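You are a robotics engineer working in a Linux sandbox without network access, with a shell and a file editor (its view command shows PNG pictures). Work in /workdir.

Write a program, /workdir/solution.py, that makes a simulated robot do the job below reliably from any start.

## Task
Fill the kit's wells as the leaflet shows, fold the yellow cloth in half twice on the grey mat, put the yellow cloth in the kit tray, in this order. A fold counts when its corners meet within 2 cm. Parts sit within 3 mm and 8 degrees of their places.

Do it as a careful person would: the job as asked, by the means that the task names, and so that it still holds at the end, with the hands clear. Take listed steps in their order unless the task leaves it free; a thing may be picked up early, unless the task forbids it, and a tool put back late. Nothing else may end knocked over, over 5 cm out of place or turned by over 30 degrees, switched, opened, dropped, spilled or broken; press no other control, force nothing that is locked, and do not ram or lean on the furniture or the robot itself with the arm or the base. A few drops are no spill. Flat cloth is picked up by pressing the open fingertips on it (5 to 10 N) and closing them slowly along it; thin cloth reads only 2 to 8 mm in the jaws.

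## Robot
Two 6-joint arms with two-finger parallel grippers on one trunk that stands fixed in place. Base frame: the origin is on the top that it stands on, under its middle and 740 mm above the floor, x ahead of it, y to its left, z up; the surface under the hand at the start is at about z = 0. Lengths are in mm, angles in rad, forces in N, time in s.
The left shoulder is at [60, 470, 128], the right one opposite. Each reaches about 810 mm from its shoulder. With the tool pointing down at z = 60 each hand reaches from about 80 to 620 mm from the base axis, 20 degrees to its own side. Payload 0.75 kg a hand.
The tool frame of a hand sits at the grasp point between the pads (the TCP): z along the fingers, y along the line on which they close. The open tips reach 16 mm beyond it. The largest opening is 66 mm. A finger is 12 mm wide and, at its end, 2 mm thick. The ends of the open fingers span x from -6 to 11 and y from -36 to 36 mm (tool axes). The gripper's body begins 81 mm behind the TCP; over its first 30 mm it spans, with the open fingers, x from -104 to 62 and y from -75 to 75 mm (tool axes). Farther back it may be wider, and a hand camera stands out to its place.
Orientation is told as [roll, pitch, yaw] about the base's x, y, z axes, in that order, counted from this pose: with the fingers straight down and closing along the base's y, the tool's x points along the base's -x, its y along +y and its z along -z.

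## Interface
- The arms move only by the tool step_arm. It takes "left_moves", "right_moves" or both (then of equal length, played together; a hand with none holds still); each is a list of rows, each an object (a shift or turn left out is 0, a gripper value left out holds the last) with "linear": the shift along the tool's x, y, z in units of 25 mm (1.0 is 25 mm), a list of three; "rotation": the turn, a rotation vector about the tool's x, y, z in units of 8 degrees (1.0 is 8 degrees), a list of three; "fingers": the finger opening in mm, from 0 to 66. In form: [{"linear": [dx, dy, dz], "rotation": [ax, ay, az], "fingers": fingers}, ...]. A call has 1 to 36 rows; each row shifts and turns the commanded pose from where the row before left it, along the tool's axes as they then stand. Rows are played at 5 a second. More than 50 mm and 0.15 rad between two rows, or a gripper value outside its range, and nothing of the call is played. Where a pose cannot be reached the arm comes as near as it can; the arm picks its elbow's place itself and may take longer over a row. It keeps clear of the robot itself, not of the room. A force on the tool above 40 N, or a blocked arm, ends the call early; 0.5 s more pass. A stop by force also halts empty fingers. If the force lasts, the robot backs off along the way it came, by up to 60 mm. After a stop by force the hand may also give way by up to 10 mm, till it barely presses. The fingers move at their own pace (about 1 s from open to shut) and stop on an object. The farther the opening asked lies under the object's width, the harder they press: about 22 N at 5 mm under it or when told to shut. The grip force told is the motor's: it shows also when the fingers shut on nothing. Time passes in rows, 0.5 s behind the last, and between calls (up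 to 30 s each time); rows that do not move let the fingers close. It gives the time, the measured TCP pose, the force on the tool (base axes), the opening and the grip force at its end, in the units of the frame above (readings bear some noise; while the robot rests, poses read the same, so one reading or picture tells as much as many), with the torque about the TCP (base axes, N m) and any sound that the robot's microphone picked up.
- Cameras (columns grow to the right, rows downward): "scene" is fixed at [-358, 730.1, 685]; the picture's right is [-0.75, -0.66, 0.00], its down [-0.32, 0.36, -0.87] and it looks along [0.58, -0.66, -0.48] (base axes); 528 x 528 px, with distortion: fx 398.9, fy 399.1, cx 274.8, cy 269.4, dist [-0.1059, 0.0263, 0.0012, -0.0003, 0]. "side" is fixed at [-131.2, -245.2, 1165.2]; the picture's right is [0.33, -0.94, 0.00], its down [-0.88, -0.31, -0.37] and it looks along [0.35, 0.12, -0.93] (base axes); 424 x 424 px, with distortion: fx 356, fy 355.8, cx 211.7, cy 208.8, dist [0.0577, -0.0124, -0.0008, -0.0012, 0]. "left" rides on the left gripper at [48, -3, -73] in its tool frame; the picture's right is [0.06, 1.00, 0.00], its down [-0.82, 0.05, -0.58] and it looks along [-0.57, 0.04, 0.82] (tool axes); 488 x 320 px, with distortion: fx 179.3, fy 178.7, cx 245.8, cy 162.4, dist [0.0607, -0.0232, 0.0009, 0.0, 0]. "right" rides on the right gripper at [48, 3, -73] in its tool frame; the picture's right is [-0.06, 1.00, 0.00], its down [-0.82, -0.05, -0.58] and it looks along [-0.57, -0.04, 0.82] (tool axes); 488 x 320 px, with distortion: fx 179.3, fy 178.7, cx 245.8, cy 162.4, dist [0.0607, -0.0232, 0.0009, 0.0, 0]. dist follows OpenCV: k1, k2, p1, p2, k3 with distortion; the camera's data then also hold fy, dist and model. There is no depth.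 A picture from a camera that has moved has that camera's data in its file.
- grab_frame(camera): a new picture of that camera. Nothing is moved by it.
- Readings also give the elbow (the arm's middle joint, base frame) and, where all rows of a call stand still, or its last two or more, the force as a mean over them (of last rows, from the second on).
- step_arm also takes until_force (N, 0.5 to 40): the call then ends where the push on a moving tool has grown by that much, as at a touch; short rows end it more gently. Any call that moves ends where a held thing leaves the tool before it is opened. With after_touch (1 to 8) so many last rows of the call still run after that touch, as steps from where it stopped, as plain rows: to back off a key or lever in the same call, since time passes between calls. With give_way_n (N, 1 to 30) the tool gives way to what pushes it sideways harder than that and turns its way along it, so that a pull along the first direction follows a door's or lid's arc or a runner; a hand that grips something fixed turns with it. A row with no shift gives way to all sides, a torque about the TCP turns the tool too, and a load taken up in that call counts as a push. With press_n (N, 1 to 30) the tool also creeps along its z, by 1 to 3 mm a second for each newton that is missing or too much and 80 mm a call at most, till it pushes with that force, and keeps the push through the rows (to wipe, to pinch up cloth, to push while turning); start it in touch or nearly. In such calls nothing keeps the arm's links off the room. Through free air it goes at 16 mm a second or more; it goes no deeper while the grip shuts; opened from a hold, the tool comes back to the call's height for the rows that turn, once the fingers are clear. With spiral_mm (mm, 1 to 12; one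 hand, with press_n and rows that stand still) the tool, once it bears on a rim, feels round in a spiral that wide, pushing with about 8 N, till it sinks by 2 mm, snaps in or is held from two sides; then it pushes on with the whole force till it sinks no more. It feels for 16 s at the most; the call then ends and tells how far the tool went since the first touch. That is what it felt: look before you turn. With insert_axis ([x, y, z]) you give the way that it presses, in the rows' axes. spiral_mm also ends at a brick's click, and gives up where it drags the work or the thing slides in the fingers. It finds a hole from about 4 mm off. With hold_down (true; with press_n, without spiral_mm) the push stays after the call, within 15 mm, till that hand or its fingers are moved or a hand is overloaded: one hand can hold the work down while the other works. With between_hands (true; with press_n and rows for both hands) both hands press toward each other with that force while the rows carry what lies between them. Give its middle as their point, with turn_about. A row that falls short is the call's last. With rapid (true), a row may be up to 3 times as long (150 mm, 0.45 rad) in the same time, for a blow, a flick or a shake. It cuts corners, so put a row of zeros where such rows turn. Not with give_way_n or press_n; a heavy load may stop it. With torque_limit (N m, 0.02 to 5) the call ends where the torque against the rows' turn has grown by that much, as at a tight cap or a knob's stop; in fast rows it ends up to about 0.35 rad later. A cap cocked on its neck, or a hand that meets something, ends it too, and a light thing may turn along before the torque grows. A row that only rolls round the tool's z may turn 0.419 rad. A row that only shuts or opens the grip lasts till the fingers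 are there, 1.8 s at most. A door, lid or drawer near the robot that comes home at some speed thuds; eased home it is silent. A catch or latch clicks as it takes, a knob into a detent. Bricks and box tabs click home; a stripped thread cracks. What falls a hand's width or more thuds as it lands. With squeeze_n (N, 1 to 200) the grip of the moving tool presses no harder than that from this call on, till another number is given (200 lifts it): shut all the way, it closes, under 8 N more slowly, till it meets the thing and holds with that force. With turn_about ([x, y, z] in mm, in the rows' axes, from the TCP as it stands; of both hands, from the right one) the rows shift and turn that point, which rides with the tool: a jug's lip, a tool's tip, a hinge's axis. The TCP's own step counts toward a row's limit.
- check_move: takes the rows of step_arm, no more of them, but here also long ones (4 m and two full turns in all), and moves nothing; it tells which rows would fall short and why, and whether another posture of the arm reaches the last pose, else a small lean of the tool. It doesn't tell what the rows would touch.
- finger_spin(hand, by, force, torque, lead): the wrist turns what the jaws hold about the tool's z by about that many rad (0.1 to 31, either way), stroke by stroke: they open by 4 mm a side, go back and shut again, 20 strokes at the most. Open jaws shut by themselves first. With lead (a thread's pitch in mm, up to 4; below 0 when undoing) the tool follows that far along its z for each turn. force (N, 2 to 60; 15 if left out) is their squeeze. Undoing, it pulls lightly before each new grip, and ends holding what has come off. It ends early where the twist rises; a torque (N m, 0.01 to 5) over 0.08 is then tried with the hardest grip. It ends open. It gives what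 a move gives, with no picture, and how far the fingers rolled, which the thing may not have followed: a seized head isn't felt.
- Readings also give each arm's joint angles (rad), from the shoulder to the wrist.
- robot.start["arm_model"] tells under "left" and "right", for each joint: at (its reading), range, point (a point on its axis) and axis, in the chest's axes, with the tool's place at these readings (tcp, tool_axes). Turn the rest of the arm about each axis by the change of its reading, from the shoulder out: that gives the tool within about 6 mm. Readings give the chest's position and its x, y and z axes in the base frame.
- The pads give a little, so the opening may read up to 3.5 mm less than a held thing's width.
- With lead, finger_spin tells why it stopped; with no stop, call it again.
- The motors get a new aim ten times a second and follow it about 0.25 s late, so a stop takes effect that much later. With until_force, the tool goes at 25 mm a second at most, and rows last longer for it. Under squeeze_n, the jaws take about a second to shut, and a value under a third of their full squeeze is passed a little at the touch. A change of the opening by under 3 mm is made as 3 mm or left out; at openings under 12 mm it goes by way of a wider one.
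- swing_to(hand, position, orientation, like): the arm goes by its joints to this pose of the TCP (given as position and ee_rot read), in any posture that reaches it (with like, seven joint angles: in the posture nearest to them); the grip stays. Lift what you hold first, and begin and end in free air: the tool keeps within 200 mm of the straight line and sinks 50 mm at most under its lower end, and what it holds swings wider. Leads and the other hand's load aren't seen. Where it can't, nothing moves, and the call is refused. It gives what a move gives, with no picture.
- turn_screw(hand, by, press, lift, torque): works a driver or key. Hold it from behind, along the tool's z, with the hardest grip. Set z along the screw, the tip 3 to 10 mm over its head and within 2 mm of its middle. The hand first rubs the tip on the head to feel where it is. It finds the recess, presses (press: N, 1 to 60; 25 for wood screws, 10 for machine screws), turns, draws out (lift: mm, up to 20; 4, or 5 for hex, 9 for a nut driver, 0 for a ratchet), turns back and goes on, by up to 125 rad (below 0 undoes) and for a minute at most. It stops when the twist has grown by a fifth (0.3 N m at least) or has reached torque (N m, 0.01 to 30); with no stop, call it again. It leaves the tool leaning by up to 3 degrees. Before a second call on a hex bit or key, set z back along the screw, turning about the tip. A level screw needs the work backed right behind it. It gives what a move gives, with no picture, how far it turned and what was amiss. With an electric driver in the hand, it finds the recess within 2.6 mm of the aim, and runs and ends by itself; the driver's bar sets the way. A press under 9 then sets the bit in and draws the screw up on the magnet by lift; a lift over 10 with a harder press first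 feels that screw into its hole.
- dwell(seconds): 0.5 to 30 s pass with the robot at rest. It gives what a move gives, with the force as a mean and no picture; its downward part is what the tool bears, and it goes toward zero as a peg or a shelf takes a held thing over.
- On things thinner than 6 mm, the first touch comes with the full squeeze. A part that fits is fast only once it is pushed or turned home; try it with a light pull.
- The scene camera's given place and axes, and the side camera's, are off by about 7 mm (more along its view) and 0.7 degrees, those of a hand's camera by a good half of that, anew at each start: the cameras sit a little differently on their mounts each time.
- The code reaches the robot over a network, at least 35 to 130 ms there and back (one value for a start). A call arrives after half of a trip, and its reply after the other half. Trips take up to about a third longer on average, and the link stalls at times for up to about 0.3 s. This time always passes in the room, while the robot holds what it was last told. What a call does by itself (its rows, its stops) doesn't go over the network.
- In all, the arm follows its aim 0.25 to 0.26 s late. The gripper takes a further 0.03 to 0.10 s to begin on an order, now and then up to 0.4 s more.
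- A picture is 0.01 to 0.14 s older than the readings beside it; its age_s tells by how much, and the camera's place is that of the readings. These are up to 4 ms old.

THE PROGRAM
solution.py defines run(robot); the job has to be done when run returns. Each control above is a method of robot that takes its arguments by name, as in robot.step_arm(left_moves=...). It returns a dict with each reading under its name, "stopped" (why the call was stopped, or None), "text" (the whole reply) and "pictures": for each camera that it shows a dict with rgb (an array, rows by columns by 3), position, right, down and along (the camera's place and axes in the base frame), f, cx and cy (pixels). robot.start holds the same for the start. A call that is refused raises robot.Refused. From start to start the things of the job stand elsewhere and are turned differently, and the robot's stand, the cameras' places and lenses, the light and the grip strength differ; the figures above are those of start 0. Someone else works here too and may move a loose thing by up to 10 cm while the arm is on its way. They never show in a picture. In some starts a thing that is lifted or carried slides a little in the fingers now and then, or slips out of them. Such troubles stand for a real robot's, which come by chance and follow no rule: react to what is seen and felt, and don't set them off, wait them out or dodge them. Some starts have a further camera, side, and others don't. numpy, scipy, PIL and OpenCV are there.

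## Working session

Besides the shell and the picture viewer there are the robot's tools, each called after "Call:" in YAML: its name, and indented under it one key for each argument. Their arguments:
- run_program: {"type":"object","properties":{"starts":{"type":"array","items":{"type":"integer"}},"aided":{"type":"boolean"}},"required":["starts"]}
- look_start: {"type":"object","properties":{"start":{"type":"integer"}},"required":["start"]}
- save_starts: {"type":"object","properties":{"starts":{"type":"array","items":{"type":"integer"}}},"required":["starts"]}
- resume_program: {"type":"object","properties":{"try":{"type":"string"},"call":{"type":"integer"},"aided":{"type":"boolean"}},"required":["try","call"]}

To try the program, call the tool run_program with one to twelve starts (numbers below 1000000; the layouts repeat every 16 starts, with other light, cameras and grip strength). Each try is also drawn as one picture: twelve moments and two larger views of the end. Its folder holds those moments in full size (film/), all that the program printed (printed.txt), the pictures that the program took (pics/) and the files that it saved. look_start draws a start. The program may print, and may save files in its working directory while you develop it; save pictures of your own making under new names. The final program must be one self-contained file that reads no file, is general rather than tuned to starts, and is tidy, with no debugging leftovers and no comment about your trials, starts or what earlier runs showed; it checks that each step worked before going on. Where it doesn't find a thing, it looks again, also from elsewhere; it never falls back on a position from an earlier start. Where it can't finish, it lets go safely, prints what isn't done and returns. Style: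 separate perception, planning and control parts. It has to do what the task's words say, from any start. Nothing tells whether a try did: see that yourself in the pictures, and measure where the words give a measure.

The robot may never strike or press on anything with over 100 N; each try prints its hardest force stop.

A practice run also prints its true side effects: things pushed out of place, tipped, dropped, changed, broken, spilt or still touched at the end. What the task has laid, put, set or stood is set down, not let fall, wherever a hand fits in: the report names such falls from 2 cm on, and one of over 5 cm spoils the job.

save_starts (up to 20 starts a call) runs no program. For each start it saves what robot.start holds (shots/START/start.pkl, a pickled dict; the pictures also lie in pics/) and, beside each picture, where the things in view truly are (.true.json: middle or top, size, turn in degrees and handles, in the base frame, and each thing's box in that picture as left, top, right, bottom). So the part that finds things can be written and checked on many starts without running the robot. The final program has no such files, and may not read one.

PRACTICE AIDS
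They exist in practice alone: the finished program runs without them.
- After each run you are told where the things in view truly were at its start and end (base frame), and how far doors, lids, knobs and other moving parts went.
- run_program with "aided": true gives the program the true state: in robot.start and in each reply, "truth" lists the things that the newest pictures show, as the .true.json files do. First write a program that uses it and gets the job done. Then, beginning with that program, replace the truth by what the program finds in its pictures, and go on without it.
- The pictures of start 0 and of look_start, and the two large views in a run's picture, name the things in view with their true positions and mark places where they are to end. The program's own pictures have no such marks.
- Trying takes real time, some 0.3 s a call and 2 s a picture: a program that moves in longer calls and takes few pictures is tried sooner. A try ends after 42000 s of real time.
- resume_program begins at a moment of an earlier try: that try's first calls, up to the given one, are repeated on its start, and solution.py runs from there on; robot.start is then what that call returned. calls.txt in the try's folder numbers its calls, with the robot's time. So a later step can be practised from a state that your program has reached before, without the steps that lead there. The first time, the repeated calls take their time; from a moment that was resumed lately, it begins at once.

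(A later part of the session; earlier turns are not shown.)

```bash
cd /workdir && cat src/45_find_cloth.py src/50_paths.py
```

```text
# ======================================================================================
# Perception: the cloth
# ======================================================================================

@dataclass(eq=False)
class Corner:
    """A corner of the cloth's outline: its tip, the ways along its two edges, and how much it looks like one of the cloth's own."""
    tip: np.ndarray
    edges: np.ndarray
    merit: float = 1.0
    place: int = 0

    @property
    def inward(self):
        return unit(self.edges.sum(0))


class Outline:
    """The outline of the cloth within a square round a spot, each place as the views from most nearly above show it."""

    def __init__(self, views, scene, spot, half, cell, height=1.5):
        self.origin, count = at_height(spot, height) - [half, half, 0], int(2 * half / cell)
        axis = (np.arange(count) + 0.5) * cell - 0.5
        points = self.origin + np.stack(np.meshgrid(axis, axis, [0]), -1)[:, :, 0]
        values, weights = [], []
        for view in views:
            pixels, sight = view.project(points).astype(np.float32), points - view.pose.p
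            values.append(cv2.remap(view.yellowness, pixels, None, cv2.INTER_LINEAR))
            weights.append(view.lookup(view.hidden, pixels)[1] * (300 * sight[..., 2] / norm(sight) ** 2) ** 16)
        best = np.max(weights, 0)
        value = np.average(values, 0, np.array(weights) + 1e-30)
        value[(best == 0) | (abs(scene.leaflet.inverse()(points)) < LEAFLET_HALF + 9 * Z).all(-1)] = 0
        size = (int(count * cell),) * 2
        self.unseen = cv2.copyMakeBorder(cv2.resize(np.uint8(best == 0), size)[1:-1, 1:-1], 1, 1, 1, 1, cv2.BORDER_CONSTANT, value=1)
        sheen = (value > 0.18) & (abs(scene.mat.inverse()(points)) < MAT_HALF + [-8, -8, 99]).all(-1)
        value = np.maximum(value, 0.6 * cv2.erode(np.uint8(sheen), np.ones((3, 3)), iterations=int(4 / cell)))
        mask = np.uint8(cv2.resize(value.astype(np.float32), size, interpolation=cv2.INTER_CUBIC) > 0.45)
        contours = cv2.findContours(mask, cv2.RETR_EXTERNAL, cv2.CHAIN_APPROX_NONE)[0]
        contour = max(contours, key=cv2.contourArea, default=np.zeros((1, 1, 2), np.int32))
        self.area = cv2.contourArea(contour)
        self.mask = cv2.drawContours(np.zeros_like(mask), [contour], 0, 1, -1)
        self.centre = self.origin * [1, 1, 0] + np.r_[np.argwhere(self.mask).mean(0)[::-1], 0]
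        self.points = self.origin * [1, 1, 0] + self.evened(contour[::-1, 0])
        self.sure = self.at(cv2.dilate(self.unseen, np.ones((7, 7))), self.points) == 0

    @staticmethod
    def evened(contour):
        """Points 1 mm apart on a closed line of cells."""
        line = gaussian_filter1d(contour.astype(float), 1, axis=0, mode="wrap")
        line = np.r_[line, line[:1]]
        run = np.r_[0, np.cumsum(norm(np.diff(line, axis=0)))]
        steps = np.arange(0, max(run[-1], 1))
        return np.c_[np.interp(steps, run, line[:, 0]), np.interp(steps, run, line[:, 1]), 0 * steps]

    def at(self, image, points):
        cells = np.clip(np.rint(points - self.origin).astype(int), 0, len(image) - 1)
        return image[cells[..., 1], cells[..., 0]]

    def along(self, place, steps):
        return self.points[(place + np.asarray(steps)) % len(self.points)]

    def corners(self):
        """The outline's outward corners, anticlockwise; the first edge of each leads on, the second back."""
        places = np.arange(len(self.points))
        ahead, behind = (unit(self.along(places, step) - self.points) for step in (12, -12))
        opening = np.arctan2(np.cross(ahead, behind)[:, 2], (ahead * behind).sum(1)) % (2 * np.pi)
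        sharpest = (opening == minimum_filter1d(opening, 31, mode="wrap")) & (opening < 150 * DEG)
        return [self.corner(place) for place in np.flatnonzero(sharpest & minimum_filter1d(self.sure, 31, mode="wrap"))]

    def corner(self, place):
        arms = np.array([self.along(place, sign * np.arange(4, 27)) for sign in (1, -1)])
        middles, edges = arms.mean(1), unit(arms[:, 12:].mean(1) - arms[:, :11].mean(1))
        angle = np.arctan2(np.cross(*edges)[2], edges[0] @ edges[1]) % (2 * np.pi)
        crooked = abs(np.cross(arms - middles[:, None], edges[:, None])[..., 2]).mean()
        blunt = abs(np.cross(self.points[place] - middles, edges)[:, 2]).mean()
        merit = np.exp(-((angle - 88 * DEG) / (30 * DEG)) ** 2 - (crooked / 0.8) ** 2 - (blunt / 3.5) ** 2)
        corner = Corner(self.points[place], edges, merit, place)
        corner.facts = np.array([angle / DEG, crooked, blunt])
        return corner

    def corner_near(self, point, reach):
        return min((corner for corner in self.corners() if norm(corner.tip - point) < reach),
                   key=lambda corner: norm(corner.tip - point) - reach * corner.merit, default=None)

    def four_corners(self):
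        """The corners that lie farthest out toward those of the least rectangle round the outline, anticlockwise."""
        turn = cv2.minAreaRect(self.points[:, :2].astype(np.float32))[2] * DEG
        return [self.corner((self.points @ way).argmax()) for way in heading(turn + (np.arange(4) + 0.5) * np.pi / 2)]

    def sides(self):
        """The distances between the four corners, and how far the outline strays from the lines between them."""
        tips = np.array([corner.tip for corner in self.four_corners()])
        lines = np.roll(tips, -1, 0) - tips
        beyond = np.cross(self.points[:, None] - tips, unit(lines))[..., 2].max(1)
        return norm(lines), abs(beyond).max()

    def follow_edge(self, views, before, guess):
        """The frame of an edge of the cloth that lay at before, and has since been drawn to about guess."""
        places = np.flatnonzero(before.inverse()(self.points)[:, 0] < 65)[::5]
        points, along = before.inverse()(self.points[places]), unit(self.along(places, 4) - self.along(places, -4))
        level = Pose(guess.p, guess.R * [1, np.linalg.det(guess.R), 1])
        turn = before.R @ guess.R.T @ level.R
        edge = Edge(level.inverse()(guess(points + Z)), along @ turn, np.cross(along, Z) @ turn)
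        shifts = grid(np.arange(-36, 37, 4), np.arange(-24, 25, 4), np.arange(-12, 13, 3) * DEG)
        template = [("yellow", edge.points - 4 * edge.outward), ("not yellow", edge.points + 4 * edge.outward)]
        start = shifts[(likeness_on_table(views, template, shifts + [*level.p[:2], level.yaw]) - norm(shifts / [12, 6, 0.05])).argmax()]
        pose, agreeing = track(views, lambda view, camera, reach: sight(view, camera, edge, view.yellowness, reach, 0.2),
                               lambda x: on_table(level)(start + x), [6, 4, 0.03], (6, 3))
        LOG("follow", start, agreeing, len(places))
        return pose * level.inverse() * guess if agreeing > 12 else guess


# ======================================================================================
# Planning: paths
# ======================================================================================

def between(arm, start, end):
    """A function that gives the poses on the straight way from start (0) to end (1), and the turn on it.

    The tool spins about its own axis the way round that the wrist allows.
    """
    swing = np.cross(start.R[:, 2], end.R[:, 2])
    swing = unit(swing) * np.arctan2(norm(swing), start.R[:, 2] @ end.R[:, 2])
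    spin = rotation_vector((rotation(swing) @ start.R).T @ end.R)[2]
    first, last = arm.joints(start), arm.joints(end)
    allowed = (last[5] - first[5]) - (last[0] - first[0])
    spin += 2 * np.pi * np.round((allowed - spin) / (2 * np.pi))

    def pose(share):
        return Pose(start.p + share * (end.p - start.p), rotation(share * swing) @ start.R @ rotation(share * spin * Z))
    return pose, np.hypot(norm(swing), spin)


def nearest_on_path(poses, point):
    """The pose on the lines through these poses that lies nearest to a point."""
    options = []
    for start, end in zip(poses, poses[1:]):
        line = end.p - start.p
        share = np.clip((point - start.p) @ line / max(line @ line, 1e-9), 0, 1)
        options.append(Pose(start.p + share * line, start.R @ rotation(share * rotation_vector(start.R.T @ end.R))))
    return min(options, key=lambda pose: norm(pose.p - point))


def joint_paths(arms, routes, speed):
    """Joint angles for each row of routes that are passed together, leg by leg, easing in and out."""
    count = max(len(route) for route in routes.values())
    routes = {name: route + route[-1:] * (count - len(route)) for name, route in routes.items()}
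    legs, rows = [], []
    for index in range(count - 1):
        ways = {name: between(arms[name], *route[index:index + 2]) for name, route in routes.items()}
        length = max(norm(route[index + 1].p - route[index].p) for route in routes.values())
        legs.append({name: way[0] for name, way in ways.items()})
        rows.append(max(length / min(speed / 5, 42), max(way[1] for way in ways.values()) / 0.12, 1e-6))
    ends = np.r_[0, np.cumsum(rows)]
    pace = np.ones(int(np.ceil(ends[-1])) + (ends[-1] > 1))
    pace[[0, -1]] = 0.5
    paths = {name: [] for name in routes}
    for time in np.cumsum(pace) / pace.sum() * ends[-1]:
        index = min(np.searchsorted(ends, time) - 1, count - 2)
        for name, path in paths.items():
            path.append(arms[name].joints(legs[index][name]((time - ends[index]) / rows[index])))
    return paths


# ======================================================================================
# Planning: keeping clear of things
# ======================================================================================

# The robot's own mast and arm feet: x, y, radius and height.
ROBOT_FOOTPRINTS = [(0, 0, 51, 42), (0, 0, 45, 120), (-18, 0, 38, 600), (60, 470, 108, 18), (60, -470, 108, 18),
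                    (60, 470, 80, 200), (60, -470, 80, 200)]


def round_things(scene, points, margin, without):
    """Upright cylinders, as x, y, radius and height, that make up the robot and the parts within a margin of the points."""
    discs = list(ROBOT_FOOTPRINTS)
    for part, pose in scene.parts.items():
        if part not in without:
            lean = norm(pose.R[:2, 2])
            for z in np.linspace(part.height, 0, 9):
                radius = max(part.radius_at(z - 8 * (z > 8)), 5)
                discs.append((*pose(z * Z)[:2], radius, pose(z * Z)[2] + lean * radius))
    discs = np.array(discs, float)
    outside = np.maximum(points.min(0)[:2] - discs[:, :2], discs[:, :2] - points.max(0)[:2]).max(1)
    return discs[(outside < discs[:, 2] + margin) & (points[:, 2].min() < discs[:, 3] + margin)]


def needed_lift(scene, points, margin, without=()):
    """How far each set of points has to rise to keep a margin from all on the table."""
    flat = points.reshape(-1, 3)
    top = np.full(len(flat), -float(margin))
    if scene.tray not in without:
        on_tray = (abs(scene.tray.inverse()(flat)[:, :2]) < TRAY_RIM[:2] + margin).all(1)
        top[on_tray] = TRAY_RIM[2]
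    x, y, _ = abs(scene.leaflet.inverse()(flat)).T - (margin + 4)
    top = np.maximum(top, np.where((y < LEAFLET_HALF[1]) & (x < LEAFLET_HALF[0]), LEAFLET_HEIGHT * (1 - np.maximum(x, 0) / LEAFLET_HALF[0]), -margin))
    for x, y, radius, height in round_things(scene, flat, margin, without):
        near = (flat[:, 0] - x) ** 2 + (flat[:, 1] - y) ** 2 < (radius + margin) ** 2
        top[near] = np.maximum(top[near], height)
    return np.maximum(top + margin - flat[:, 2], 0).reshape(points.shape[:-1]).max(-1)


def room_for(scene, points, without=(), most=16.0):
    """The margin, from 0 to most, that each set of points keeps from all on the table; 0 too if it dips into the table."""
    flat = points.reshape(-1, 3)
    z = flat[:, 2]
    room = np.where(z < 0, 0, most)
    if scene.tray not in without:
        x, y, _ = local = scene.tray.inverse()(flat).T
        in_bay = np.min([TRAY_INSIDE[0] + x, FOAM_FRONT - x, TRAY_INSIDE[1] - abs(y)], 0) * (z > TRAY_FLOOR)
        room = np.minimum(room, np.maximum((abs(local.T) - TRAY_RIM).max(1), in_bay))
    x, y, _ = abs(scene.leaflet.inverse()(flat)).T - 4
    slope = LEAFLET_HEIGHT / LEAFLET_HALF[0]
    room = np.minimum(room, np.max([y - LEAFLET_HALF[1], z - LEAFLET_HEIGHT, (z - LEAFLET_HEIGHT + slope * x) / np.hypot(1, slope)], 0))
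    for x, y, radius, height in round_things(scene, flat, most, without):
        room = np.minimum(room, np.maximum(np.hypot(flat[:, 0] - x, flat[:, 1] - y) - radius, z - height))
    return np.maximum(room, 0).reshape(points.shape[:-1]).min(-1)


def room_beside(other, points, most=16.0):
    """The same for the margin from the points on the other arm."""
    distances = cKDTree(other).query(points, distance_upper_bound=most + 15)[0]
    return np.clip(distances.min(-1) - 14, 0, most)


def route_over(arm, scene, start, end, body, margin, without=(), via=None):
    """Poses from above start to above end, as low as the points of body, in the tool frame, can pass."""
    way, turn = between(arm, start, end)
    shares = np.linspace(0, 1, 3 + int(max(norm(end.p - start.p), 100 * turn) / 15))
    bend = np.zeros(3) if via is None else via
    poses = [way(share).shifted(np.sin(np.pi * share) * bend) for share in shares]
    lifts = needed_lift(scene, np.array([pose(body) for pose in poses]), margin, without)
    heights = np.array([pose.p[2] for pose in poses]) + lifts
    apart = np.maximum(abs(np.arange(len(poses))[:, None] - np.arange(len(poses))) - 2, 0)
    heights = (heights - 18 * apart).max(1)
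    return [Pose(at_height(pose.p, z), pose.R) for pose, z in zip(poses, heights)]


def lowest_route(arm, scene, start, end, body, margin, without=()):
    """Of the straight route and some bent ones within reach, the one that stays lowest."""
    aside = unit(np.cross(end.p - start.p, Z))
    routes = [route_over(arm, scene, start, end, body, margin, without, bend * aside) for bend in (0, 25, -25, 50, -50, 85, -85)]

    def cost(route):
        points = np.array([pose.p for pose in route])
        beyond_reach = min(arm.margin(arm.joints(pose)) for pose in route) < 0
        return 1e3 * beyond_reach + points[:, 2].max() + points[:, 2].mean() + 0.1 * norm(np.diff(points, axis=0)).sum()
    return min(routes, key=cost)


def swing_rows(arm, postures):
    """Joint angles for each row of a swing that takes the joints evenly from each posture to the next."""
    rows = []
    for start, end in zip(postures, postures[1:]):
        poses = [arm.read_pose(q) for q in np.linspace(start, end, 13)]
        steps = [first.inverse() * second for first, second in zip(poses, poses[1:])]
        count = 12 * max(max(norm(step.p) / 42, norm(rotation_vector(step.R)) / 0.12) for step in steps)
        rows += list(np.linspace(start, end, int(count) + 2)[1:])
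    return rows


def free_swing(arm, scene, start, end, body, other):
    """The rows of a swing from one posture to another, by way of higher and drawn-back poses if room needs that."""
    def retreat(q, rise, back):
        pose = arm.true_pose(q)
        return arm.within_reach(arm.joints(pose.shifted(rise * Z + back * unit((arm.shoulder - pose.p) * [1, 1, 0]))))

    def room(rows):
        points = np.array([arm.surface(q, body) for q in rows])
        return np.min([room_for(scene, points), room_beside(other, points), points[..., 2].min(1) - 30], 0).min()

    enough, best = min(room([start, end]), 14) - 1, (-np.inf, None)
    for first, last in itertools.product([(0, 0), (70, 0), (70, 90), (160, 0), (160, 160)], repeat=2):
        rows = swing_rows(arm, [start] + [retreat(q, *way) for q, way in ((start, first), (end, last)) if any(way)] + [end])
        best = max(best, (room(rows), rows), key=lambda option: option[0])
        if best[0] >= enough:
            break
    if best[0] < min(enough, 3):
        raise Unfinished("there is no clear way for a hand")
    return best[1]


# ======================================================================================
# Planning: grasps
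# ======================================================================================

YAWS = np.arange(-180, 180, 15) * DEG


def open_gap(part):
    return min(2 * part.radius_at(part.grip_height) + 20, FULL_GAP)


def release_gap(part):
    return max(2 * part.radius_at(part.grip_height), 2 * part.radii[-1]) + 9


def merits(arm, scene, poses, gap, without):
    """How good each tool pose is, by its room and by the arm's ease there and above it; very low if impossible."""
    room = room_for(scene, np.array([pose(hand_points(gap)) for pose in poses]), without)
    joints = np.array([arm.joints(pose) for pose in poses])
    ease = np.array([min(arm.margin(q), arm.margin(arm.joints(pose.shifted(70 * Z)))) for q, pose in zip(joints, poses)])
    return room + 12 * np.minimum(ease, 0.35) - 1e3 * ((room < 2) | (ease < 0.03)), joints


def plan_transfer(arm, scene, part):
    """The best tool pose to grasp a standing part with, and the part's pose in its well that goes with it."""
    standing, best = scene.parts[part], (-500, None, None)
    for pitch in np.array([0, -12, 12, -25, -38, -50]) * DEG:
        grasps = [tool_pose(standing(part.grip_height * Z), yaw, pitch) * Pose(-PAD) for yaw in YAWS]
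        seats = [scene.tray * part.well * placed(0, 0, yaw) for yaw in YAWS]
        hold = tool_pose(part.grip_height * Z, 0, pitch) * Pose(-PAD)
        picking, from_joints = merits(arm, scene, grasps, open_gap(part), [part])
        placing, to_joints = merits(arm, scene, [seat * hold for seat in seats], release_gap(part), [part, scene.tray])
        merit = picking[:, None] + placing - 2 * abs(from_joints[:, 5:] - to_joints[:, 5]) - 10 * abs(pitch) - 0.5 * abs(to_joints[:, 5])
        pick, place = np.unravel_index(merit.argmax(), merit.shape)
        if merit[pick, place] > best[0]:
            best = merit[pick, place], grasps[pick], seats[place]
    if best[1] is None:
        raise Unfinished(f"the hand can't get at the {part.name}")
    return best[1:]


# Spots from which views take in all the table that the right hand works on.
SEARCH_SPOTS = np.array([(380, -380, 0), (320, -60, 0), (150, -220, 0), (260, 120, 0), (330, -540, 0), (520, -330, 0)], float)


def lookouts(arm, spot):
    """Two tool poses from which the hand's camera sees a spot of the table from different sides."""
    outward, chosen = bearing(spot - arm.shoulder), []
    for turn in (-35 * DEG, 35 * DEG):
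        options = [tool_pose(at_height(spot - back * heading(outward + turn * share), 215), outward + turn * share, pitch * DEG)
                   for back, pitch, share in ((30, 5, 1), (90, -10, 1), (160, -25, 0.6), (260, -35, 0.3))]
        chosen += [pose for pose in options if arm.margin(arm.joints(pose)) > 0.08 and norm((pose.p - arm.shoulder)[:2]) > 200][:1]
    return chosen
```

```bash
cd /workdir && cat src/55_cloth_plans.py
```

```text
# ======================================================================================
# Planning: sweeps with the cloth
# ======================================================================================

# Stances of a hand: its lean about the line on which its fingers close, its lean toward the inner finger, and a turn.
PINCH_STANCES = grid([0, -12, 12, -24, 24, -35, 35, -45, 45], [0], [0, -14, 14, -28, 28]) * DEG
FREE_STANCES = np.array([stance for stance in grid([0, -14, 14, -26, 26, -36, 36, -45, 45, -55, 55], [0, -15, 15, -30, 30, -45, 45], [0, -24, 24])
                         if norm(stance) < 62]) * DEG
PINCH_GAP, PINCH_OVERHANG = 30.0, 5.0
IMPOSSIBLE = -500


@dataclass
class Stop:
    """A place that the fingertips pass, the way from them in which the inner finger lies, and points that the camera should see from there."""
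    point: np.ndarray
    inner: np.ndarray
    lean: float = 0.0
    sights: np.ndarray = field(default_factory=lambda: np.zeros((0, 3)))


@dataclass
class Sweep:
    """The tool poses of one hand from its pinch to its release; side is that of the inner finger along the tool's y."""
    poses: list
    surfaces: list
    side: int
    gap: float
    merit: float

    def through(self, stops):
        """The poses, shifted sideways to stops that lie a little off those planned for."""
        return [pose.shifted((stop.point - pose(TIP)) * [1, 1, 0]) for pose, stop in zip(self.poses, stops)]


def in_sight(camera, points):
    """Which points show in the part of a hand camera's picture that the shut fingers leave free."""
    x, y, z = camera.inverse()(points).T
    return (abs(x) < 1.15 * z) & (y > -0.8 * z) & (y < 0.4 * np.minimum(abs(x), z / 2) - 0.25 * z)


class Choices:
    """All ways in which a hand can stand at each of its stops, and how good they are by room and reach."""

    def __init__(self, arm, scene, stops, gap, side):
        self.side, self.gap, self.stages = side, gap, []
        for stop in stops:
            stances, body = (FREE_STANCES, hand_points(8)) if self.stages else (PINCH_STANCES, hand_points(gap))
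            yaw = bearing(side * stop.inner) - np.pi / 2
            poses = [tool_pose(stop.point, yaw + turn, pitch, -side * toward) * Pose(-TIP) for pitch, toward, turn in stances]
            poses = [pose.shifted(max(0.1 - pose(body)[:, 2].min(), 0) * Z) for pose in poses]
            joints = np.array([arm.joints(pose) for pose in poses])
            ease = np.array([arm.margin(q) for q in joints])
            kept = np.flatnonzero(ease >= min(0.04, ease.max()))
            poses, surfaces = [poses[index] for index in kept], np.array([arm.surface(q, body) for q in joints[kept]])
            merit = (self.rate(room_for(scene, surfaces)) + 30 * np.minimum(ease[kept] - 0.3, 0) - 1e3 * (ease[kept] < 0.04)
                     - 5 * norm((stances[kept] - [0, stop.lean, 0]) * [1, 1.5, 3])
                     + [2 * in_sight(pose * arm.mount, stop.sights).sum() - len(stop.sights) for pose in poses])
            self.stages.append((poses, joints[kept], surfaces, merit))

    @staticmethod
    def rate(room):
        return room - 16 - 1e3 * (room < 2)

    def best(self, others=None):
        """The best sweep, if the other arm has these surfaces at the stops."""
        totals, trails, last = np.zeros(1), [[]], None
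        for index, (_, joints, surfaces, merit) in enumerate(self.stages):
            if others is not None:
                merit = merit + self.rate(room_beside(others[index], surfaces))
            steps = np.zeros((1, len(joints))) if last is None else abs(last[:, None] - joints)[..., 3:].max(-1)
            table = totals[:, None] + merit - 6 * steps - 1e3 * (steps > 2.6)
            totals, trails, last = table.max(0), [trails[before] + [choice] for choice, before in enumerate(table.argmax(0))], joints
        chosen = list(zip(self.stages, trails[totals.argmax()]))
        return Sweep([stage[0][choice] for stage, choice in chosen], [stage[2][choice] for stage, choice in chosen],
                     self.side, self.gap, totals.max())


def merit_of(sweeps):
    return sum(sweep.merit for sweep in sweeps.values())


def plan_sweeps(arms, scene, stops):
    """The best way to take one hand, or both together, through their stops, leaning as room and reach need."""
    choices = {name: [Choices(arms[name], scene, own, P_.gap, side) for side in (1, -1)] for name, own in stops.items()}

    def best(name, others=None):
        return max((choice.best(others) for choice in choices[name]), key=lambda sweep: sweep.merit)

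    alone = {name: best(name) for name in stops}
    if len(stops) == 1 or merit_of(alone) < IMPOSSIBLE:
        return alone
    plans = []
    for first, second in itertools.permutations(stops):
        plan = {first: best(first, [stop.point + np.outer(np.arange(0, 240, 20), Z) for stop in stops[second]])}
        for name, other in ((second, first), (first, second), (second, first)):
            plan[name] = best(name, plan[other].surfaces)
        plans.append(plan)
    return max(plans, key=merit_of)


def pinch_stop(corner, edge):
    """The stop beside a corner at which the outer finger stands just beyond one of its edges, and the inner one on the cloth."""
    along, other = corner.edges[edge], corner.edges[1 - edge]
    inward = unit(other - (other @ along) * along)
    aside = P_.aside + np.clip((P_.gap - P_.overhang) * (other @ along) / (other @ inward), 0, 20)
    return Stop(corner.tip + aside * along + (P_.gap / 2 - P_.overhang) * inward, inward)


def grip_of(pinch):
    """Where the fingertips hold the cloth once they are shut."""
    return pinch.point + P_.gap / 2 * pinch.inner


def turning(start, end, share):
    return heading(bearing(start) + share * wrap(bearing(end) - bearing(start)))


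def pair(points):
    return np.array([points["right"], points["left"]])


def edge_frame(ends, inside):
    """A frame at the middle of the edge from one point to another: x toward the inside, y along it; it may be mirrored."""
    along = unit((ends[1] - ends[0]) * [1, 1, 0])
    middle, across = at_height(np.mean(ends, 0), 0), np.cross(along, Z)
    return Pose(middle, np.c_[across * np.sign(across @ (inside - middle)), along, Z])


def drag_stops(pinch, goal):
    """Stops that draw the cloth over the table by one corner."""
    start, back = grip_of(pinch), unit(grip_of(pinch) - goal)
    inner = heading(bearing(back) + np.clip(wrap(bearing(pinch.inner) - bearing(back)), -45 * DEG, 45 * DEG))
    return [pinch, Stop(start - 15 * back + 30 * Z, pinch.inner), Stop((start + goal) / 2 + 30 * Z, inner),
            Stop(goal + 25 * back + 25 * Z, inner), Stop(goal + P_.height * Z, inner)]


def pinches_at(corners, inside):
    """The frame of the edge between the hands' corners, and the stop at which each hand pinches it."""
    held = edge_frame(pair({name: corner.tip for name, corner in corners.items()}), inside)
    clockwise = np.linalg.det(held.R) > 0
    return held, {"right": pinch_stop(corners["right"], int(clockwise)), "left": pinch_stop(corners["left"], int(not clockwise))}


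HANGING = 3


def spread_stops(held, grips, pinches, square, width):
    """Stops that lift the cloth by the ends of an edge till it hangs, and lay it out with that edge at the square's far side."""
    stops, (onward, across, _) = {}, square.R.T
    inner, apart = np.linalg.det(held.R) * onward, min(norm(grips["left"] - grips["right"]), width)
    for name, side in (("right", -1), ("left", 1)):
        halfway = (held.p + square(-100 * X)) / 2 + side * apart / 2 * turning(held.R[:, 1], across, 0.5)
        stops[name] = [pinches[name], Stop(at_height(grips[name] - side * 4 * held.R[:, 1], 70), turning(pinches[name].inner, held.R[:, 0], 0.5)),
                       Stop(halfway + 230 * Z, turning(held.R[:, 0], inner, 0.5))]
        stops[name] += [Stop(square([x, side * width / 2, z]), inner)
                        for x, z in ((-150, 345), (-140, 295), (-10, 145), (105, 30), (150 - P_.gap + P_.overhang, P_.height))]
    return stops


def spread_options(outline):
    """Pairs of corners that may be the ends of one of the cloth's edges, the likeliest first, with how likely."""
    corners, options = outline.corners(), []
    for first, second in itertools.permutations(corners, 2):
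        arc, chord = (second.place - first.place) % len(outline.points), norm(second.tip - first.tip)
        if arc <= len(outline.points) / 2 and 130 < chord < 330:
            passed = max([c.merit for c in corners if 0 < (c.place - first.place) % len(outline.points) < arc], default=0)
            edge = np.exp(-((arc - CLOTH_SIDE) / 45) ** 2 - ((arc - chord) / 60) ** 2)
            options.append((first.merit + second.merit + edge - 0.5 * passed + 0.3 * min(chord / 260, 1) - 0.02 * max(chord - 305, 0), first, second))
    return sorted(options, key=lambda option: -option[0])


def plan_edge(arms, scene, corners, inside, stops_for):
    """The sweeps of both hands that pinch the edge between two corners and pass the stops for it; None if there is no room or reach."""
    held, pinches = pinches_at(corners, inside)
    for stops in ({name: [pinch] for name, pinch in pinches.items()}, stops_for(held, {name: grip_of(pinch) for name, pinch in pinches.items()}, pinches)):
        sweeps = plan_sweeps(arms, scene, stops)
        if merit_of(sweeps) < IMPOSSIBLE:
            return None
    return sweeps


def plan_spread(arms, scene, outline, square):
    """The likeliest pair of corners that the hands can spread the cloth by: (likelihood, corners, sweeps), or None."""
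    for likely, *ends in spread_options(outline)[:6]:
        for right, left in itertools.permutations(sorted(ends, key=lambda corner: corner.tip[1])):
            corners = {"right": right, "left": left}
            sweeps = unit(left.tip - right.tip) @ square.R[:, 1] > -0.35 and plan_edge(
                arms, scene, corners, outline.centre, lambda *edge: spread_stops(*edge, square, CLOTH_SIDE - 2 * P_.aside))
            if sweeps:
                return likely, corners, sweeps
    return None


def plan_drag(arms, scene, outline, square):
    """The best way to draw the cloth out by one corner: (hand, corner, edge, goal, sweeps), or None."""
    goals = square(np.concatenate([reach * heading(np.arange(0, 360, 15) * DEG) for reach in (190, 245)]))
    goals = goals[(abs(scene.mat.inverse()(goals)) < MAT_HALF + [-70, 5, 1]).all(1)]
    options = []
    for corner, goal in itertools.product(outline.corners(), goals):
        way, length = unit(goal - corner.tip), norm(goal - corner.tip)
        trail = np.linspace(corner.tip, goal, 12)[:, None] + np.linspace(80, 15, 12)[:, None, None] * np.array([[-1], [0], [1]]) * np.cross(Z, way)
        if length > 90 and room_for(scene, trail.reshape(-1, 3) + 15 * Z) > 0:
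            drawn_out = min(((goal - outline.points) @ way).max(), 430) / 430
            options.append((corner.merit + 0.6 * way @ unit(corner.tip - outline.centre) - 0.6 * way @ corner.inward + 2 * drawn_out, corner, goal))
    for _, corner, goal in sorted(options, key=lambda option: -option[0])[:25]:
        plans = [(name, corner, edge, goal, plan_sweeps(arms, scene, {name: drag_stops(pinch_stop(corner, edge), goal)}))
                 for name in arms for edge in (0, 1)]
        best = max(plans, key=lambda plan: merit_of(plan[-1]))
        if merit_of(best[-1]) > IMPOSSIBLE:
            return best
    return None


def drawn_edge(held, pull):
    """The frame of the cloth's free edge, about where it lies once the held edge has been lifted and pulled back."""
    return held * Pose(min(P_.gap - P_.overhang - pull + P_.trail, CLOTH_SIDE) * X, np.diag([-1, 1, 1]))


PEAK = 3


def fold_stops(held, grips, pinches, pull, free):
    """Stops that lift an edge, which draws the opposite edge nearer, and then lay it down on that.

    held and free are the frames of the two edges; the cloth hangs straight down on the way from the peak, so no layer drags another.
    """
    stops, local = {}, {name: held.inverse()(grip) * [1, 1, 0] for name, grip in grips.items()}
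    inset, onward = np.mean([grip[0] for grip in local.values()]), held.R[:, 0]
    for name, grip in local.items():
        peak = free([CLOTH_SIDE / 2 + grip[0] - inset + P_.fold, grip[1], CLOTH_SIDE / 2 - inset + P_.peak])
        landing = free(grip + P_.short * X + P_.height * Z)
        sights = free(grid([0, 40], grip[1] + np.sign(grip[1]) * np.array([-40, 16]), [0]))
        slack = grip - np.sign(grip[1]) * 2 * Y
        stops[name] = [pinches[name], Stop(held(slack + 50 * Z), onward), Stop(held(slack + [-pull, 0, 150]), onward), Stop(peak, onward, 0, sights),
                       Stop((peak + landing) / 2 + P_.bow * Z, -free.R[:, 0], P_.lean / 2), Stop(landing, -free.R[:, 0], P_.lean)]
    return stops


def tray_stops(held, grips, pinches, tray):
    """Stops that lift the folded cloth by an edge, and lay it in the tray's bay away from the side that it comes from."""
    laid = tray * Pose([P_.bay_x, P_.bay_y, TRAY_FLOOR], [[0, np.sign(held.R[:, 1] @ tray.R[:, 0]), 0], [1, 0, 0], [0, 0, 1]])
    stops = {}
    for name, grip in grips.items():
        grip, inner = held.inverse()(grip) * [1, 0.97, 0], laid.R[:, 0]
        above = laid(grip + [105, 0, 250])
        stops[name] = [pinches[name], Stop(held(grip + 70 * Z), held.R[:, 0]), Stop(held(grip + 245 * Z), held.R[:, 0]),
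                       Stop((held(grip + 255 * Z) + above) / 2, inner), Stop(above, inner)]
        stops[name] += [Stop(laid(grip + [x, 0, z]), inner) for x, z in ((115, 140), (60, 70), (15, 25), (0, P_.height))]
    return stops


class P_:
    bay_x, bay_y = -34, -45
    trail, peak, fold, short, height, bow, lean = 195, 0, 6, 10, 12, 0, 0
    aside, gap, overhang = 17, 28, 9
    keep, opening, away, rounds = 1, 30, 0, 6


def place_for_square(scene):
    """Where on the mat the cloth can lie flat, with room for the hands beyond its far edge."""
    border = np.r_[outline(np.array([CLOTH_SIDE / 2, CLOTH_SIDE / 2, 5]) / 0.85, 30).clip(-CLOTH_SIDE / 2, CLOTH_SIDE / 2),
                   grid([CLOTH_SIDE / 2 + 28], np.linspace(-170, 170, 12), [5])]
    squares = [placed(*place) for place in grid(np.arange(170, 231, 5), np.arange(165, 206, 5), np.array([0, -4, -8]) * DEG)]
    return max(squares, key=lambda square: room_for(scene, square(border), most=18) - 0.1 * norm(square.p - [230, 165, 0]) + 20 * square.yaw)


def cloth_lookouts(arm, spot, spread):
    """Tool poses from which a hand's camera sees the table round a spot, strip by strip, from as nearly above as it can."""
    toward = np.sign(arm.shoulder[1])
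    poses = []
    for x, y in np.array([(-0.45, 0.95), (0.45, 0.3), (-0.45, -0.3), (0.45, -0.95)]) * [spread, toward * spread]:
        target = at_height(spot, 0) + [x, y, 0]
        options = (gaze(arm, target + [0, toward * 70, height] + back * unit((arm.shoulder - target) * [1, 1, 0]), target, -toward * 90 * DEG)
                   for back in (0, 40, -40, 80, -80, 120, 170, 230, 300) for height in (330, 290))
        poses += itertools.islice((pose for pose in options if arm.margin(arm.joints(pose)) > 0.06), 1)
    return poses


def gaze(arm, eye, spot, yaw):
    """A tool pose with the camera at eye that has a spot in the part of its picture that the fingers leave free."""
    level = tool_pose([0, 0, 0], yaw).R
    sight, wanted = level @ unit([-0.25, 0, 1]), unit(spot - eye)
    R = rotation(unit(np.cross(sight, wanted)) * np.arccos(sight @ wanted)) @ level
    return Pose(eye - R @ arm.mount.p, R)
```

```bash
cd /workdir && cat src/84_cloth.py dev/ridge.py dev/cl.py dev/harness.py dev/build.py; sed -n '/^# ===/,$p' solution.py | tail -5; tail -70 solution.py
```

```text
# ======================================================================================
# The job: the cloth
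# ======================================================================================

PARKS = {"left": tool_pose([300, 400, 230], -60 * DEG), "right": tool_pose([260, -330, 230], 45 * DEG)}


class Grips:
    """The hands as they pinch, carry and release the cloth."""

    def __init__(self, driver, scene):
        self.driver, self.scene, self.hands = driver, scene, driver.hands

    def park(self, name):
        if norm(self.hands[name].goal.p - PARKS[name].p) > 30:
            self.driver.swing(self.scene, name, PARKS[name], FULL_GAP)

    def approach(self, sweeps, corners):
        """Brings the hands above their corners; gives these as they show from there, or None if the cloth is gone."""
        if "right" not in sweeps:
            self.park("right")
        if "right" in sweeps and norm((self.hands["left"].goal.p - sweeps["right"].poses[0].p)[:2]) < 300:
            self.park("left")
        for name in sorted(sweeps, reverse=True):
            self.driver.swing(self.scene, name, sweeps[name].poses[0].shifted(90 * Z), sweeps[name].gap)
        seen = {}
        for name, corner in corners.items():
            close = Outline([self.driver.look(name)], self.scene, corner.tip, 80, 1)
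            seen[name] = close.corner_near(corner.tip, 22) or corner
            LOG("aim", name, seen[name].tip - corner.tip, round(corner.merit, 2), round(seen[name].merit, 2), seen[name].facts)
            if norm(close.points - seen[name].tip).min() > 15:
                return None
        return seen

    def take(self, sweeps, stops):
        """Pinches the cloth at the first stops; gives where the hands hold it, or None if one doesn't."""
        above = {name: sweep.through(stops[name])[0].shifted(25 * Z) for name, sweep in sweeps.items()}
        self.driver.move(above, speed=120)
        self.driver.settle(above, tolerance=2, tries=2)
        for name in sweeps:
            self.hands[name].accept()
        self.driver.move({name: pose.shifted(-19 * Z) for name, pose in above.items()}, speed=50)
        for name, sweep in sweeps.items():
            self.driver.pinch(name, sweep.side)
        if self.hold(sweeps):
            return {name: self.hands[name].pose(TIP) for name in sweeps}
        LOG("MISSED")
        self.release({name: own[0].inner for name, own in stops.items()})
        return None

    def hold(self, names):
        return all(self.hands[name].gap > 0.7 for name in names)

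    def carry(self, sweeps, stops, first, last=None, speed=110):
        """Takes the hands through some of their stops together, to the end even if the cloth slips from one."""
        routes = {name: sweep.through(stops[name])[first:last] for name, sweep in sweeps.items()}
        for _ in range(3):
            if not self.driver.move(routes, speed):
                return
            passed = min(np.argmin([norm(pose.p - self.hands[name].pose.p) for pose in route]) for name, route in routes.items())
            routes = {name: route[passed:] for name, route in routes.items()}

    def stretch(self, way, widest):
        """Draws the hands apart till the cloth between them is taut; gives how far apart they hold it."""
        def width():
            return (self.hands["left"].pose(TIP) - self.hands["right"].pose(TIP)) @ way

        for apart, options in ((width() + 8, {}), (widest, {"until_force": 5})):
            shift = max(apart - width(), 0) / 2 * way
            stopped = self.driver.move({"left": self.hands["left"].goal.shifted(shift), "right": self.hands["right"].goal.shifted(-shift)}, 25, **options)
        LOG("stretch", round(width()), bool(stopped), self.hands["left"].force, self.hands["right"].force)
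        return width() - 4

    def release(self, inward):
        """Opens the hands away from the cloth, which lies toward inward, and lifts them."""
        hands = {name: self.hands[name] for name in inward}
        self.driver.slide_fingers({name: P_.keep * np.sign(hand.pose.R[:, 1] @ inward[name]) for name, hand in hands.items()}, P_.opening)
        self.driver.move({name: hand.goal.shifted(70 * Z - P_.away * inward[name]) for name, hand in hands.items()}, speed=80)


class Cloth:
    """Spreads and folds the cloth, and lays it in the tray."""

    def __init__(self, driver, scene, views):
        self.driver, self.scene, self.arms = driver, scene, driver.arms
        self.grips = Grips(driver, scene)
        self.square = place_for_square(scene)
        self.outline = Outline(views, scene, scene.mat.p, 500, 4)

    def look(self, spot, spread, name="left"):
        """Finds the cloth's outline round a spot."""
        self.grips.park(OTHER[name])
        views = []
        for _ in range(3):
            for pose in cloth_lookouts(self.arms[name], spot, spread):
                self.driver.swing(self.scene, name, pose, FULL_GAP)
                views.append(self.driver.look(name))
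            self.outline = Outline(views, self.scene, spot, 400, 2)
            if self.outline.sure.mean() > 0.97:
                break
            spot = self.outline.points[~self.outline.sure].mean(0)
        LOOKED(self, len(views))

    def is_flat(self):
        sides, stray = self.outline.sides()
        return sides.min() > 283 and sides.max() < 312 and stray < 14

    def flatten(self):
        spread = True
        for _ in range(P_.rounds):
            if self.is_flat():
                return True
            plan = plan_spread(self.arms, self.scene, self.outline, self.square)
            LOG("options", [round(o[0], 2) for o in spread_options(self.outline)[:4]], plan and round(plan[0], 2))
            spread = plan and (not spread or self.outline.area > 0.4 * CLOTH_SIDE ** 2 and plan[0] > 1.0)
            if spread:
                self.spread(*plan[1:])
            else:
                self.drag()
            self.look(self.square.p, 150)
        return self.is_flat()

    def drag(self):
        plan = plan_drag(self.arms, self.scene, self.outline, self.square)
        if plan is None:
            raise Unfinished("no hand can get at the cloth")
        name, corner, edge, goal, sweeps = plan
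        LOG("DRAG", name, corner.tip, goal, WHICH(corner))
        corners = self.grips.approach(sweeps, {name: corner})
        if corners:
            stops = {name: drag_stops(pinch_stop(corners[name], edge), goal)}
            if self.grips.take(sweeps, stops):
                self.grips.carry(sweeps, stops, 1)
                self.grips.release({name: stops[name][-1].inner})

    def take_edge(self, corners, sweeps, tag):
        """Pinches the edge between two corners at both ends; gives its frame, the grips and the pinches, or None."""
        LOG(tag, sweeps and round(merit_of(sweeps)), {n: (c.tip, WHICH(c)) for n, c in corners.items()})
        corners = sweeps and self.grips.approach(sweeps, corners)
        if not corners:
            return None
        held, pinches = pinches_at(corners, self.outline.centre)
        grips = self.grips.take(sweeps, {name: [pinch] for name, pinch in pinches.items()})
        SNAP(tag + " pinch", held)
        return grips and (held, grips, pinches)

    def spread(self, corners, sweeps):
        edge = self.take_edge(corners, sweeps, "spread")
        if edge:
            width = min(norm(edge[1]["left"] - edge[1]["right"]) - 12, 240)
            self.grips.carry(sweeps, spread_stops(*edge, self.square, width), 1, HANGING + 1, speed=150)
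            stops = spread_stops(*edge, self.square, self.grips.stretch(self.square.R[:, 1], 290) if self.grips.hold(sweeps) else 190)
            SNAP(f"spread hang {np.linalg.det(edge[0].R):.0f}", self.square)
            self.grips.carry(sweeps, stops, HANGING)
            SNAP("spread land")
            self.grips.release(dict.fromkeys(stops, -self.square.R[:, 0]))

    def edge_toward(self, way, first):
        """The corners of the flat cloth's edge that lies farthest toward a way; the right hand's is the one toward first."""
        corners = sorted(self.outline.four_corners(), key=lambda corner: -corner.tip @ way)[:2]
        return dict(zip(("right", "left"), sorted(corners, key=lambda corner: -corner.tip @ first)))

    def fold(self, way, first, pull, tag):
        corners, before = self.edge_toward(way, first), pinches_at(self.edge_toward(-way, first), self.outline.centre)[0]
        sweeps = plan_edge(self.arms, self.scene, corners, self.outline.centre, lambda *edge: fold_stops(*edge, pull, drawn_edge(edge[0], pull)))
        edge = self.take_edge(corners, sweeps, tag)
        if not edge:
            return False
        guess = drawn_edge(edge[0], pull)
        self.grips.carry(sweeps, fold_stops(*edge, pull, guess), 1, PEAK + 1)
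        free = self.outline.follow_edge([self.driver.look(name) for name in sweeps], before, guess)
        LOG("free", guess.inverse()(free.p), round(wrap(free.yaw - guess.yaw) / DEG, 1))
        SNAP(tag + " peak", free, ())
        stops = fold_stops(*edge, pull, free)
        self.grips.carry(sweeps, stops, PEAK, speed=80)
        self.driver.settle({name: sweep.through(stops[name])[-1] for name, sweep in sweeps.items()}, tolerance=2.5, tries=1)
        SNAP(tag + " land", free)
        self.grips.release(dict.fromkeys(stops, free.R[:, 0]))
        SNAP(tag + " free", free)
        self.look(free(75 * X), 90)
        return True

    def stow(self, corners):
        sweeps = plan_edge(self.arms, self.scene, corners, self.outline.centre, lambda *edge: tray_stops(*edge, self.scene.tray))
        edge = self.take_edge(corners, sweeps, "stow")
        if not edge:
            return False
        stops = tray_stops(*edge, self.scene.tray)
        self.grips.carry(sweeps, stops, 1, 5)
        SNAP("stow above")
        self.grips.carry(sweeps, stops, 5, speed=80)
        SNAP("stow land", self.scene.tray)
        self.grips.release({name: own[-1].inner for name, own in stops.items()})
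        self.look(self.scene.tray([-40, 20, 0]), 50, "right")
        return True
from cl import *
def line_frame(mid,way,right_to_left):
    way=unit(way*[1,1,0]); al=np.cross(Z,way); return Pose(at_height(mid,0),np.c_[way,al*np.sign(al@right_to_left),Z])
def ridge_stops(line,spots,hang,laid,lean=0,clear=20,drag=25):
    stops={}
    for name,y in spots.items():
        i=laid.R[:,0]*np.linalg.det(laid.R)*np.linalg.det(line.R); s=np.linalg.det(laid.R)*np.linalg.det(line.R); y1=y-np.sign(y)*1
        stops[name]=[Stop(line([0,y,0]),line.R[:,0]),Stop(line([0,y1,hang+clear]),line.R[:,0])]
        stops[name]+=[Stop(laid([x,y1,z]),i,s*l*lean) for x,z,l in((-hang-drag-15,hang+clear,0),(-hang-drag+5,hang-12,0),(-45-drag,42,.6),(0,P_.height,1))]
    return stops
def take(g,sweeps,stops,keep=0,press=7):
    d=g.driver
    above={n:s.through(stops[n])[0].shifted(25*Z) for n,s in sweeps.items()}
    d.move(above,speed=120); d.settle(above,tolerance=1.5,tries=2)
    for n in sweeps: d.hands[n].accept()
    d.move({n:p.shifted(-16*Z) for n,p in above.items()},speed=50)
    for n,s in sweeps.items():
        h=d.hands[n]; push={"press_n":press,"insert_axis":(-Z@h.pose.R).tolist()}
        d.play({n:[h.aim]*4},**push); h.accept(); z=h.pose(TIP)[2]; d.slide_fingers({n:keep*s.side},0,**push); P.LOG('pinched',n,round(z,1),h.pose(TIP)-stops[n][0].point,h.force,h.gap)
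    return g.hold(sweeps)
def let_go(g,names,way,gap=14,draw=30):
    d=g.driver; d.grip(dict.fromkeys(names,gap)); d.move({n:[d.hands[n].goal.shifted(draw*way+3*Z),d.hands[n].goal.shifted(draw*way+70*Z)] for n in names},speed=60)
def do(c,stops,tag,way,keep=0):
    g=c.grips; sweeps=plan_sweeps(c.arms,c.scene,stops); P.LOG(tag,{n:round(s.merit) for n,s in sweeps.items()},{n:ints(s.poses[0].R[:,2]*100) for n,s in sweeps.items()})
    if merit_of(sweeps)<IMPOSSIBLE: return False
    g.approach(sweeps,{}); ok=take(g,sweeps,stops,keep); P.SNAP(tag+' pinch',placed(0,0,0),tuple(sweeps))
    g.carry(sweeps,stops,1,2,speed=100); P.SNAP(tag+' hang',placed(0,0,0),tuple(sweeps))
    g.carry(sweeps,stops,2,speed=100); P.SNAP(tag+' land',placed(0,0,0),tuple(sweeps))
    let_go(g,sweeps,way); return ok
def box(c,way):
    """centre, unit axis nearest to way, half extents (along, across)"""
    (x,y),(w,h),a=cv2.minAreaRect(c.outline.points[:,:2].astype(np.float32)); ways=heading(a*DEG+np.arange(4)*np.pi/2); k=(ways@way).argmax(); u=ways[k]; v=np.cross(Z,u)
    pts=c.outline.points-[x,y,0]; U,V=pts@u,pts@v; hu,hv=U.max(),V.max()
    return np.array([x,y,0.]),u,hu,hv
P.PINCH_STANCES = grid([0, -7, 7, -14, 14, -21, 21, -28, 28, -36, 36], [0], [0]) * DEG
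P.FREE_STANCES = np.array([s for s in grid([0, -7, 7, -14, 14, -24, 24, -36, 36, -45, 45], [0, -15, 15, -30, 30, -45, 45], [0]) if norm(s) < 62]) * DEG
"""cloth experiment helpers"""
import os,re,pickle
from harness import *
from prog import *
START=int(re.search(r'start(\d+)',os.getcwd()).group(1)) if 'start' in os.getcwd() else 0
def ints(a): return np.round(a).astype(int).tolist()
def truth(r,d,tag=None):
    d.look('scene'); C=r.off(r.corners()); t=r.truth['yellow cloth']
    if tag: r.say(tag,ints(C),'sides',ints(norm(C-np.roll(C,1,0))),t['lies_open'],t['top_z'])
    return C
def hooks(r,d):
    r.keep.update(looks=[],snaps=[]); r.stage='heap'
    def which(c):
        dist=norm((r.off(r.corners())-c.tip)[:,:2]); return f'c{dist.argmin()}@{dist.min():.0f} m{c.merit:.2f}'
    def looked(c,n):
        idx=[i for i,x in enumerate(r.calls) if x['name']=='grab_frame'][-n]; C=r.off(r.corners()); t=r.truth['yellow cloth']; s,st=c.outline.sides()
        r.keep['looks'].append((r.stage,idx,len(r.calls))); D=norm(C[:,None]-C)[np.triu_indices(4,1)]
        r.say('LOOK',r.stage,n,ints(C),ints(np.sort(D)),t['lies_open'],t['top_z'],'| seen',round(c.outline.area/900),ints(s),round(st))
    def snap(tag,frame=None,names=('left','right')):
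        n0=len(r.calls)-2*(not names); [d.look(n) for n in names]; r.keep['snaps'].append((tag,n0,len(r.calls)))
        if frame: r.say(tag,ints(frame.inverse()(r.off(r.corners()))),[ints(frame.inverse()(h.pose(TIP))) for h in d.hands.values()],[h.gap for h in d.hands.values()])
    P.WHICH,P.LOOKED,P.SNAP=which,looked,snap
def parts_first(r):
    d=Driver(r); scene,views,miss=survey(d)
    tc=r.truth['kit tray']['centre']; r.off=scene.tray*placed(tc[0],tc[1],0).inverse()
    r.keep.update(arms=d.arms,scene=scene,off=r.off); say=P.LOG; P.LOG=lambda *a: r.say(*a) if a[0] in('again','SHORT') else None
    for part in PARTS: scene.parts[part]=search_part(views,part,scene) or Pose(r.off(at_height(r.truth[part.name]['centre'],0)))
    d.move({'left':PARKS['left']})
    k=Kit(d,scene)
    try:
        for part in PARTS: k.fill(part)
    except Unfinished as e: r.say('PARTS FAILED',e); d.grip({'right':66}); k.load=np.zeros((0,3)); k.move(k.hand.goal.shifted(120*Z))
    k.travel(PARKS['right'],66); P.LOG=say; hooks(r,d)
    return d,scene,views
def resumed(r,run):
    L=pickle.load(open(f'/workdir/runs/{run}/log.pkl','rb')); k=L['keep']
    class R: start=L['calls'][0]['reply']
    d=Driver(R()); d.robot=r
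    for n,h in d.hands.items(): h.arm=d.arms[n]=k['arms'][n]
    d.take(r.dwell(seconds=.5))
    for n in d.hands: d.synchronise(n)
    r.off=k['off']; r.keep.update(arms=d.arms,scene=k['scene'],off=r.off); r.calls[0]=L['calls'][0]; hooks(r,d)
    return d,k['scene'],[d.look('left')]
def apart(r):
    C=r.corners(); return np.sort(norm(C[:,None]-C)[np.triu_indices(4,1)])
def rest(r,c):
    r.stage='fold1'
    ks=c.edge_toward(X,-Y); far=np.mean([k.tip[0] for k in ks.values()])
    if not c.fold(X,-Y,138-(far-P_.gap+P_.overhang-P_.trail),'fold1'): return
    r.say('RESULT1',ints(apart(r)[:2]))
    if apart(r)[1]>42: return
    r.stage='fold2'
    if not c.fold(-Y,-X,60,'fold2'): return
    r.say('RESULT2',ints(apart(r)))
    if apart(r)[-1]>45: return
    r.stage='stow'
    done=c.stow(c.edge_toward(-Y,-X))
    r.say('RESULT3',done,ints(apart(r)),ints(c.scene.tray.inverse()(r.off(r.corners()))))
    return done
class TimeUp(BaseException): pass
def trials(r,c,cap):
    look=c.look
    def capped(*a,**k):
        look(*a,**k)
        if r.time>cap and r.stage=='open': raise TimeUp
    c.look=capped
    try:
        c.look(c.outline.centre,130)
        for trial in range(4):
            r.stage='open'
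            flat=c.flatten(); r.say('FLAT',flat)
            if flat and rest(r,c): break
            r.stage='open'; c.look(c.square.p,150)
    except TimeUp: r.say('time up')
import sys,pickle,time,traceback,shutil
sys.path.insert(0,'/workdir/dev')
import numpy as np
import prog as P
np.set_printoptions(precision=1,suppress=True,linewidth=200)
class Proxy:
    """records every call; keeps the truth; say() writes to log.txt"""
    def __init__(s,robot):
        s._r=robot; s.start=robot.start; s.Refused=robot.Refused; s.calls=[]; s.truth={}; s.t0=time.time(); s.time=0; s.f=open('log.txt','w'); s.keep={}; s.n=0
        s._note('start',{},robot.start); shutil.copy('/workdir/dev/prog.py','prog_used.py')
    def _note(s,name,kw,r):
        for t in r.get('truth',[]) or []:
            if 'centre' in t and not(t['name']=='leaflet' and t['centre'][1]>500): s.truth[t['name']]=t
        s.time=r.get('time',s.time); s.last=r
        s.calls.append(dict(name=name,kw=kw,reply=dict(r),truth=dict(s.truth),time=s.time))
    def __getattr__(s,name):
        if name.startswith('_'): raise AttributeError(name)
        def call(**kw):
            r=getattr(s._r,name)(**kw); s.n+=1; s._note(name,kw,r)
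            if r.get('stopped') and 'until_force' not in kw: s.say('STOP',r['stopped'][:150])
            return r
        return call
    def say(s,*a): print(f'[{s.n} {s.time:.0f}s]',*a,file=s.f,flush=True)
    def corners(s): return np.array(s.truth['yellow cloth']['own_corners'])
    def save(s): pickle.dump(dict(calls=s.calls,keep=s.keep),open('log.pkl','wb')); s.say('real',round(time.time()-s.t0))
def harnessed(body):
    def run(robot):
        r=Proxy(robot); P.LOG=r.say; P.ROBOT=r
        try: body(r)
        except BaseException: r.say(traceback.format_exc()); print(traceback.format_exc().splitlines()[-1][:80])
        finally: r.save()
    return run
import glob
open('/workdir/dev/prog.py','w').write(''.join(open(f).read() for f in sorted(glob.glob('/workdir/src/*.py')))+'\n\ndef LOG(*a): pass\nSNAP=LOOKED=WHICH=LOG\n')
import sys; sys.path.insert(0,'/workdir/dev')
from ridge import *
def body(r):
    d,scene,views=resumed(r,'013_start20'); c=Cloth(d,scene,views); P_.gap=44; P_.height=7
    c.look(c.square.p,150)
    C=r.off(r.corners()); mid,u,hu,hv=box(c,X); r.say('box',mid,u,hu,hv,C.mean(0))
    r.stage='fold1'; line=line_frame(mid,u,Y); laid=line_frame(np.array([265,80,0.]),X,Y)
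    do(c,ridge_stops(line,{'right':-hv+20,'left':hv-20},128,laid),'fold1',X)
    c.look(laid(-55*X),90); r.say('RESULT1',ints(apart(r)))
    r.stage='fold2'; mid,u,hu,hv=box(c,Y); r.say('box',mid,u,hu,hv); line=line_frame(mid,u,X); laid=line_frame(np.array([205,85,0.]),Y,X); P_.height=9
    do(c,ridge_stops(line,{'right':-hv+18,'left':hv-18},128,laid),'fold2',Y)
    c.look(laid(-55*X),60); r.say('RESULT2',ints(apart(r)))
    r.stage='stow'; mid,u,hu,hv=box(c,Y); r.say('box',mid,u,hu,hv); line=line_frame(mid+(hu-16)*u,u,X); laid=line_frame(scene.tray([-34,40,0]),scene.tray.R[:,1],X).shifted(4*Z); P_.height=12
    do(c,ridge_stops(line,{'right':0},115,laid,clear=60,drag=10),'stow',Y,keep=-1)
    c.look(scene.tray([-40,0,0]),50,'right'); r.say('RESULT3',ints(apart(r)),ints(scene.tray.inverse()(r.off(r.corners()))))
run=harnessed(body)
```

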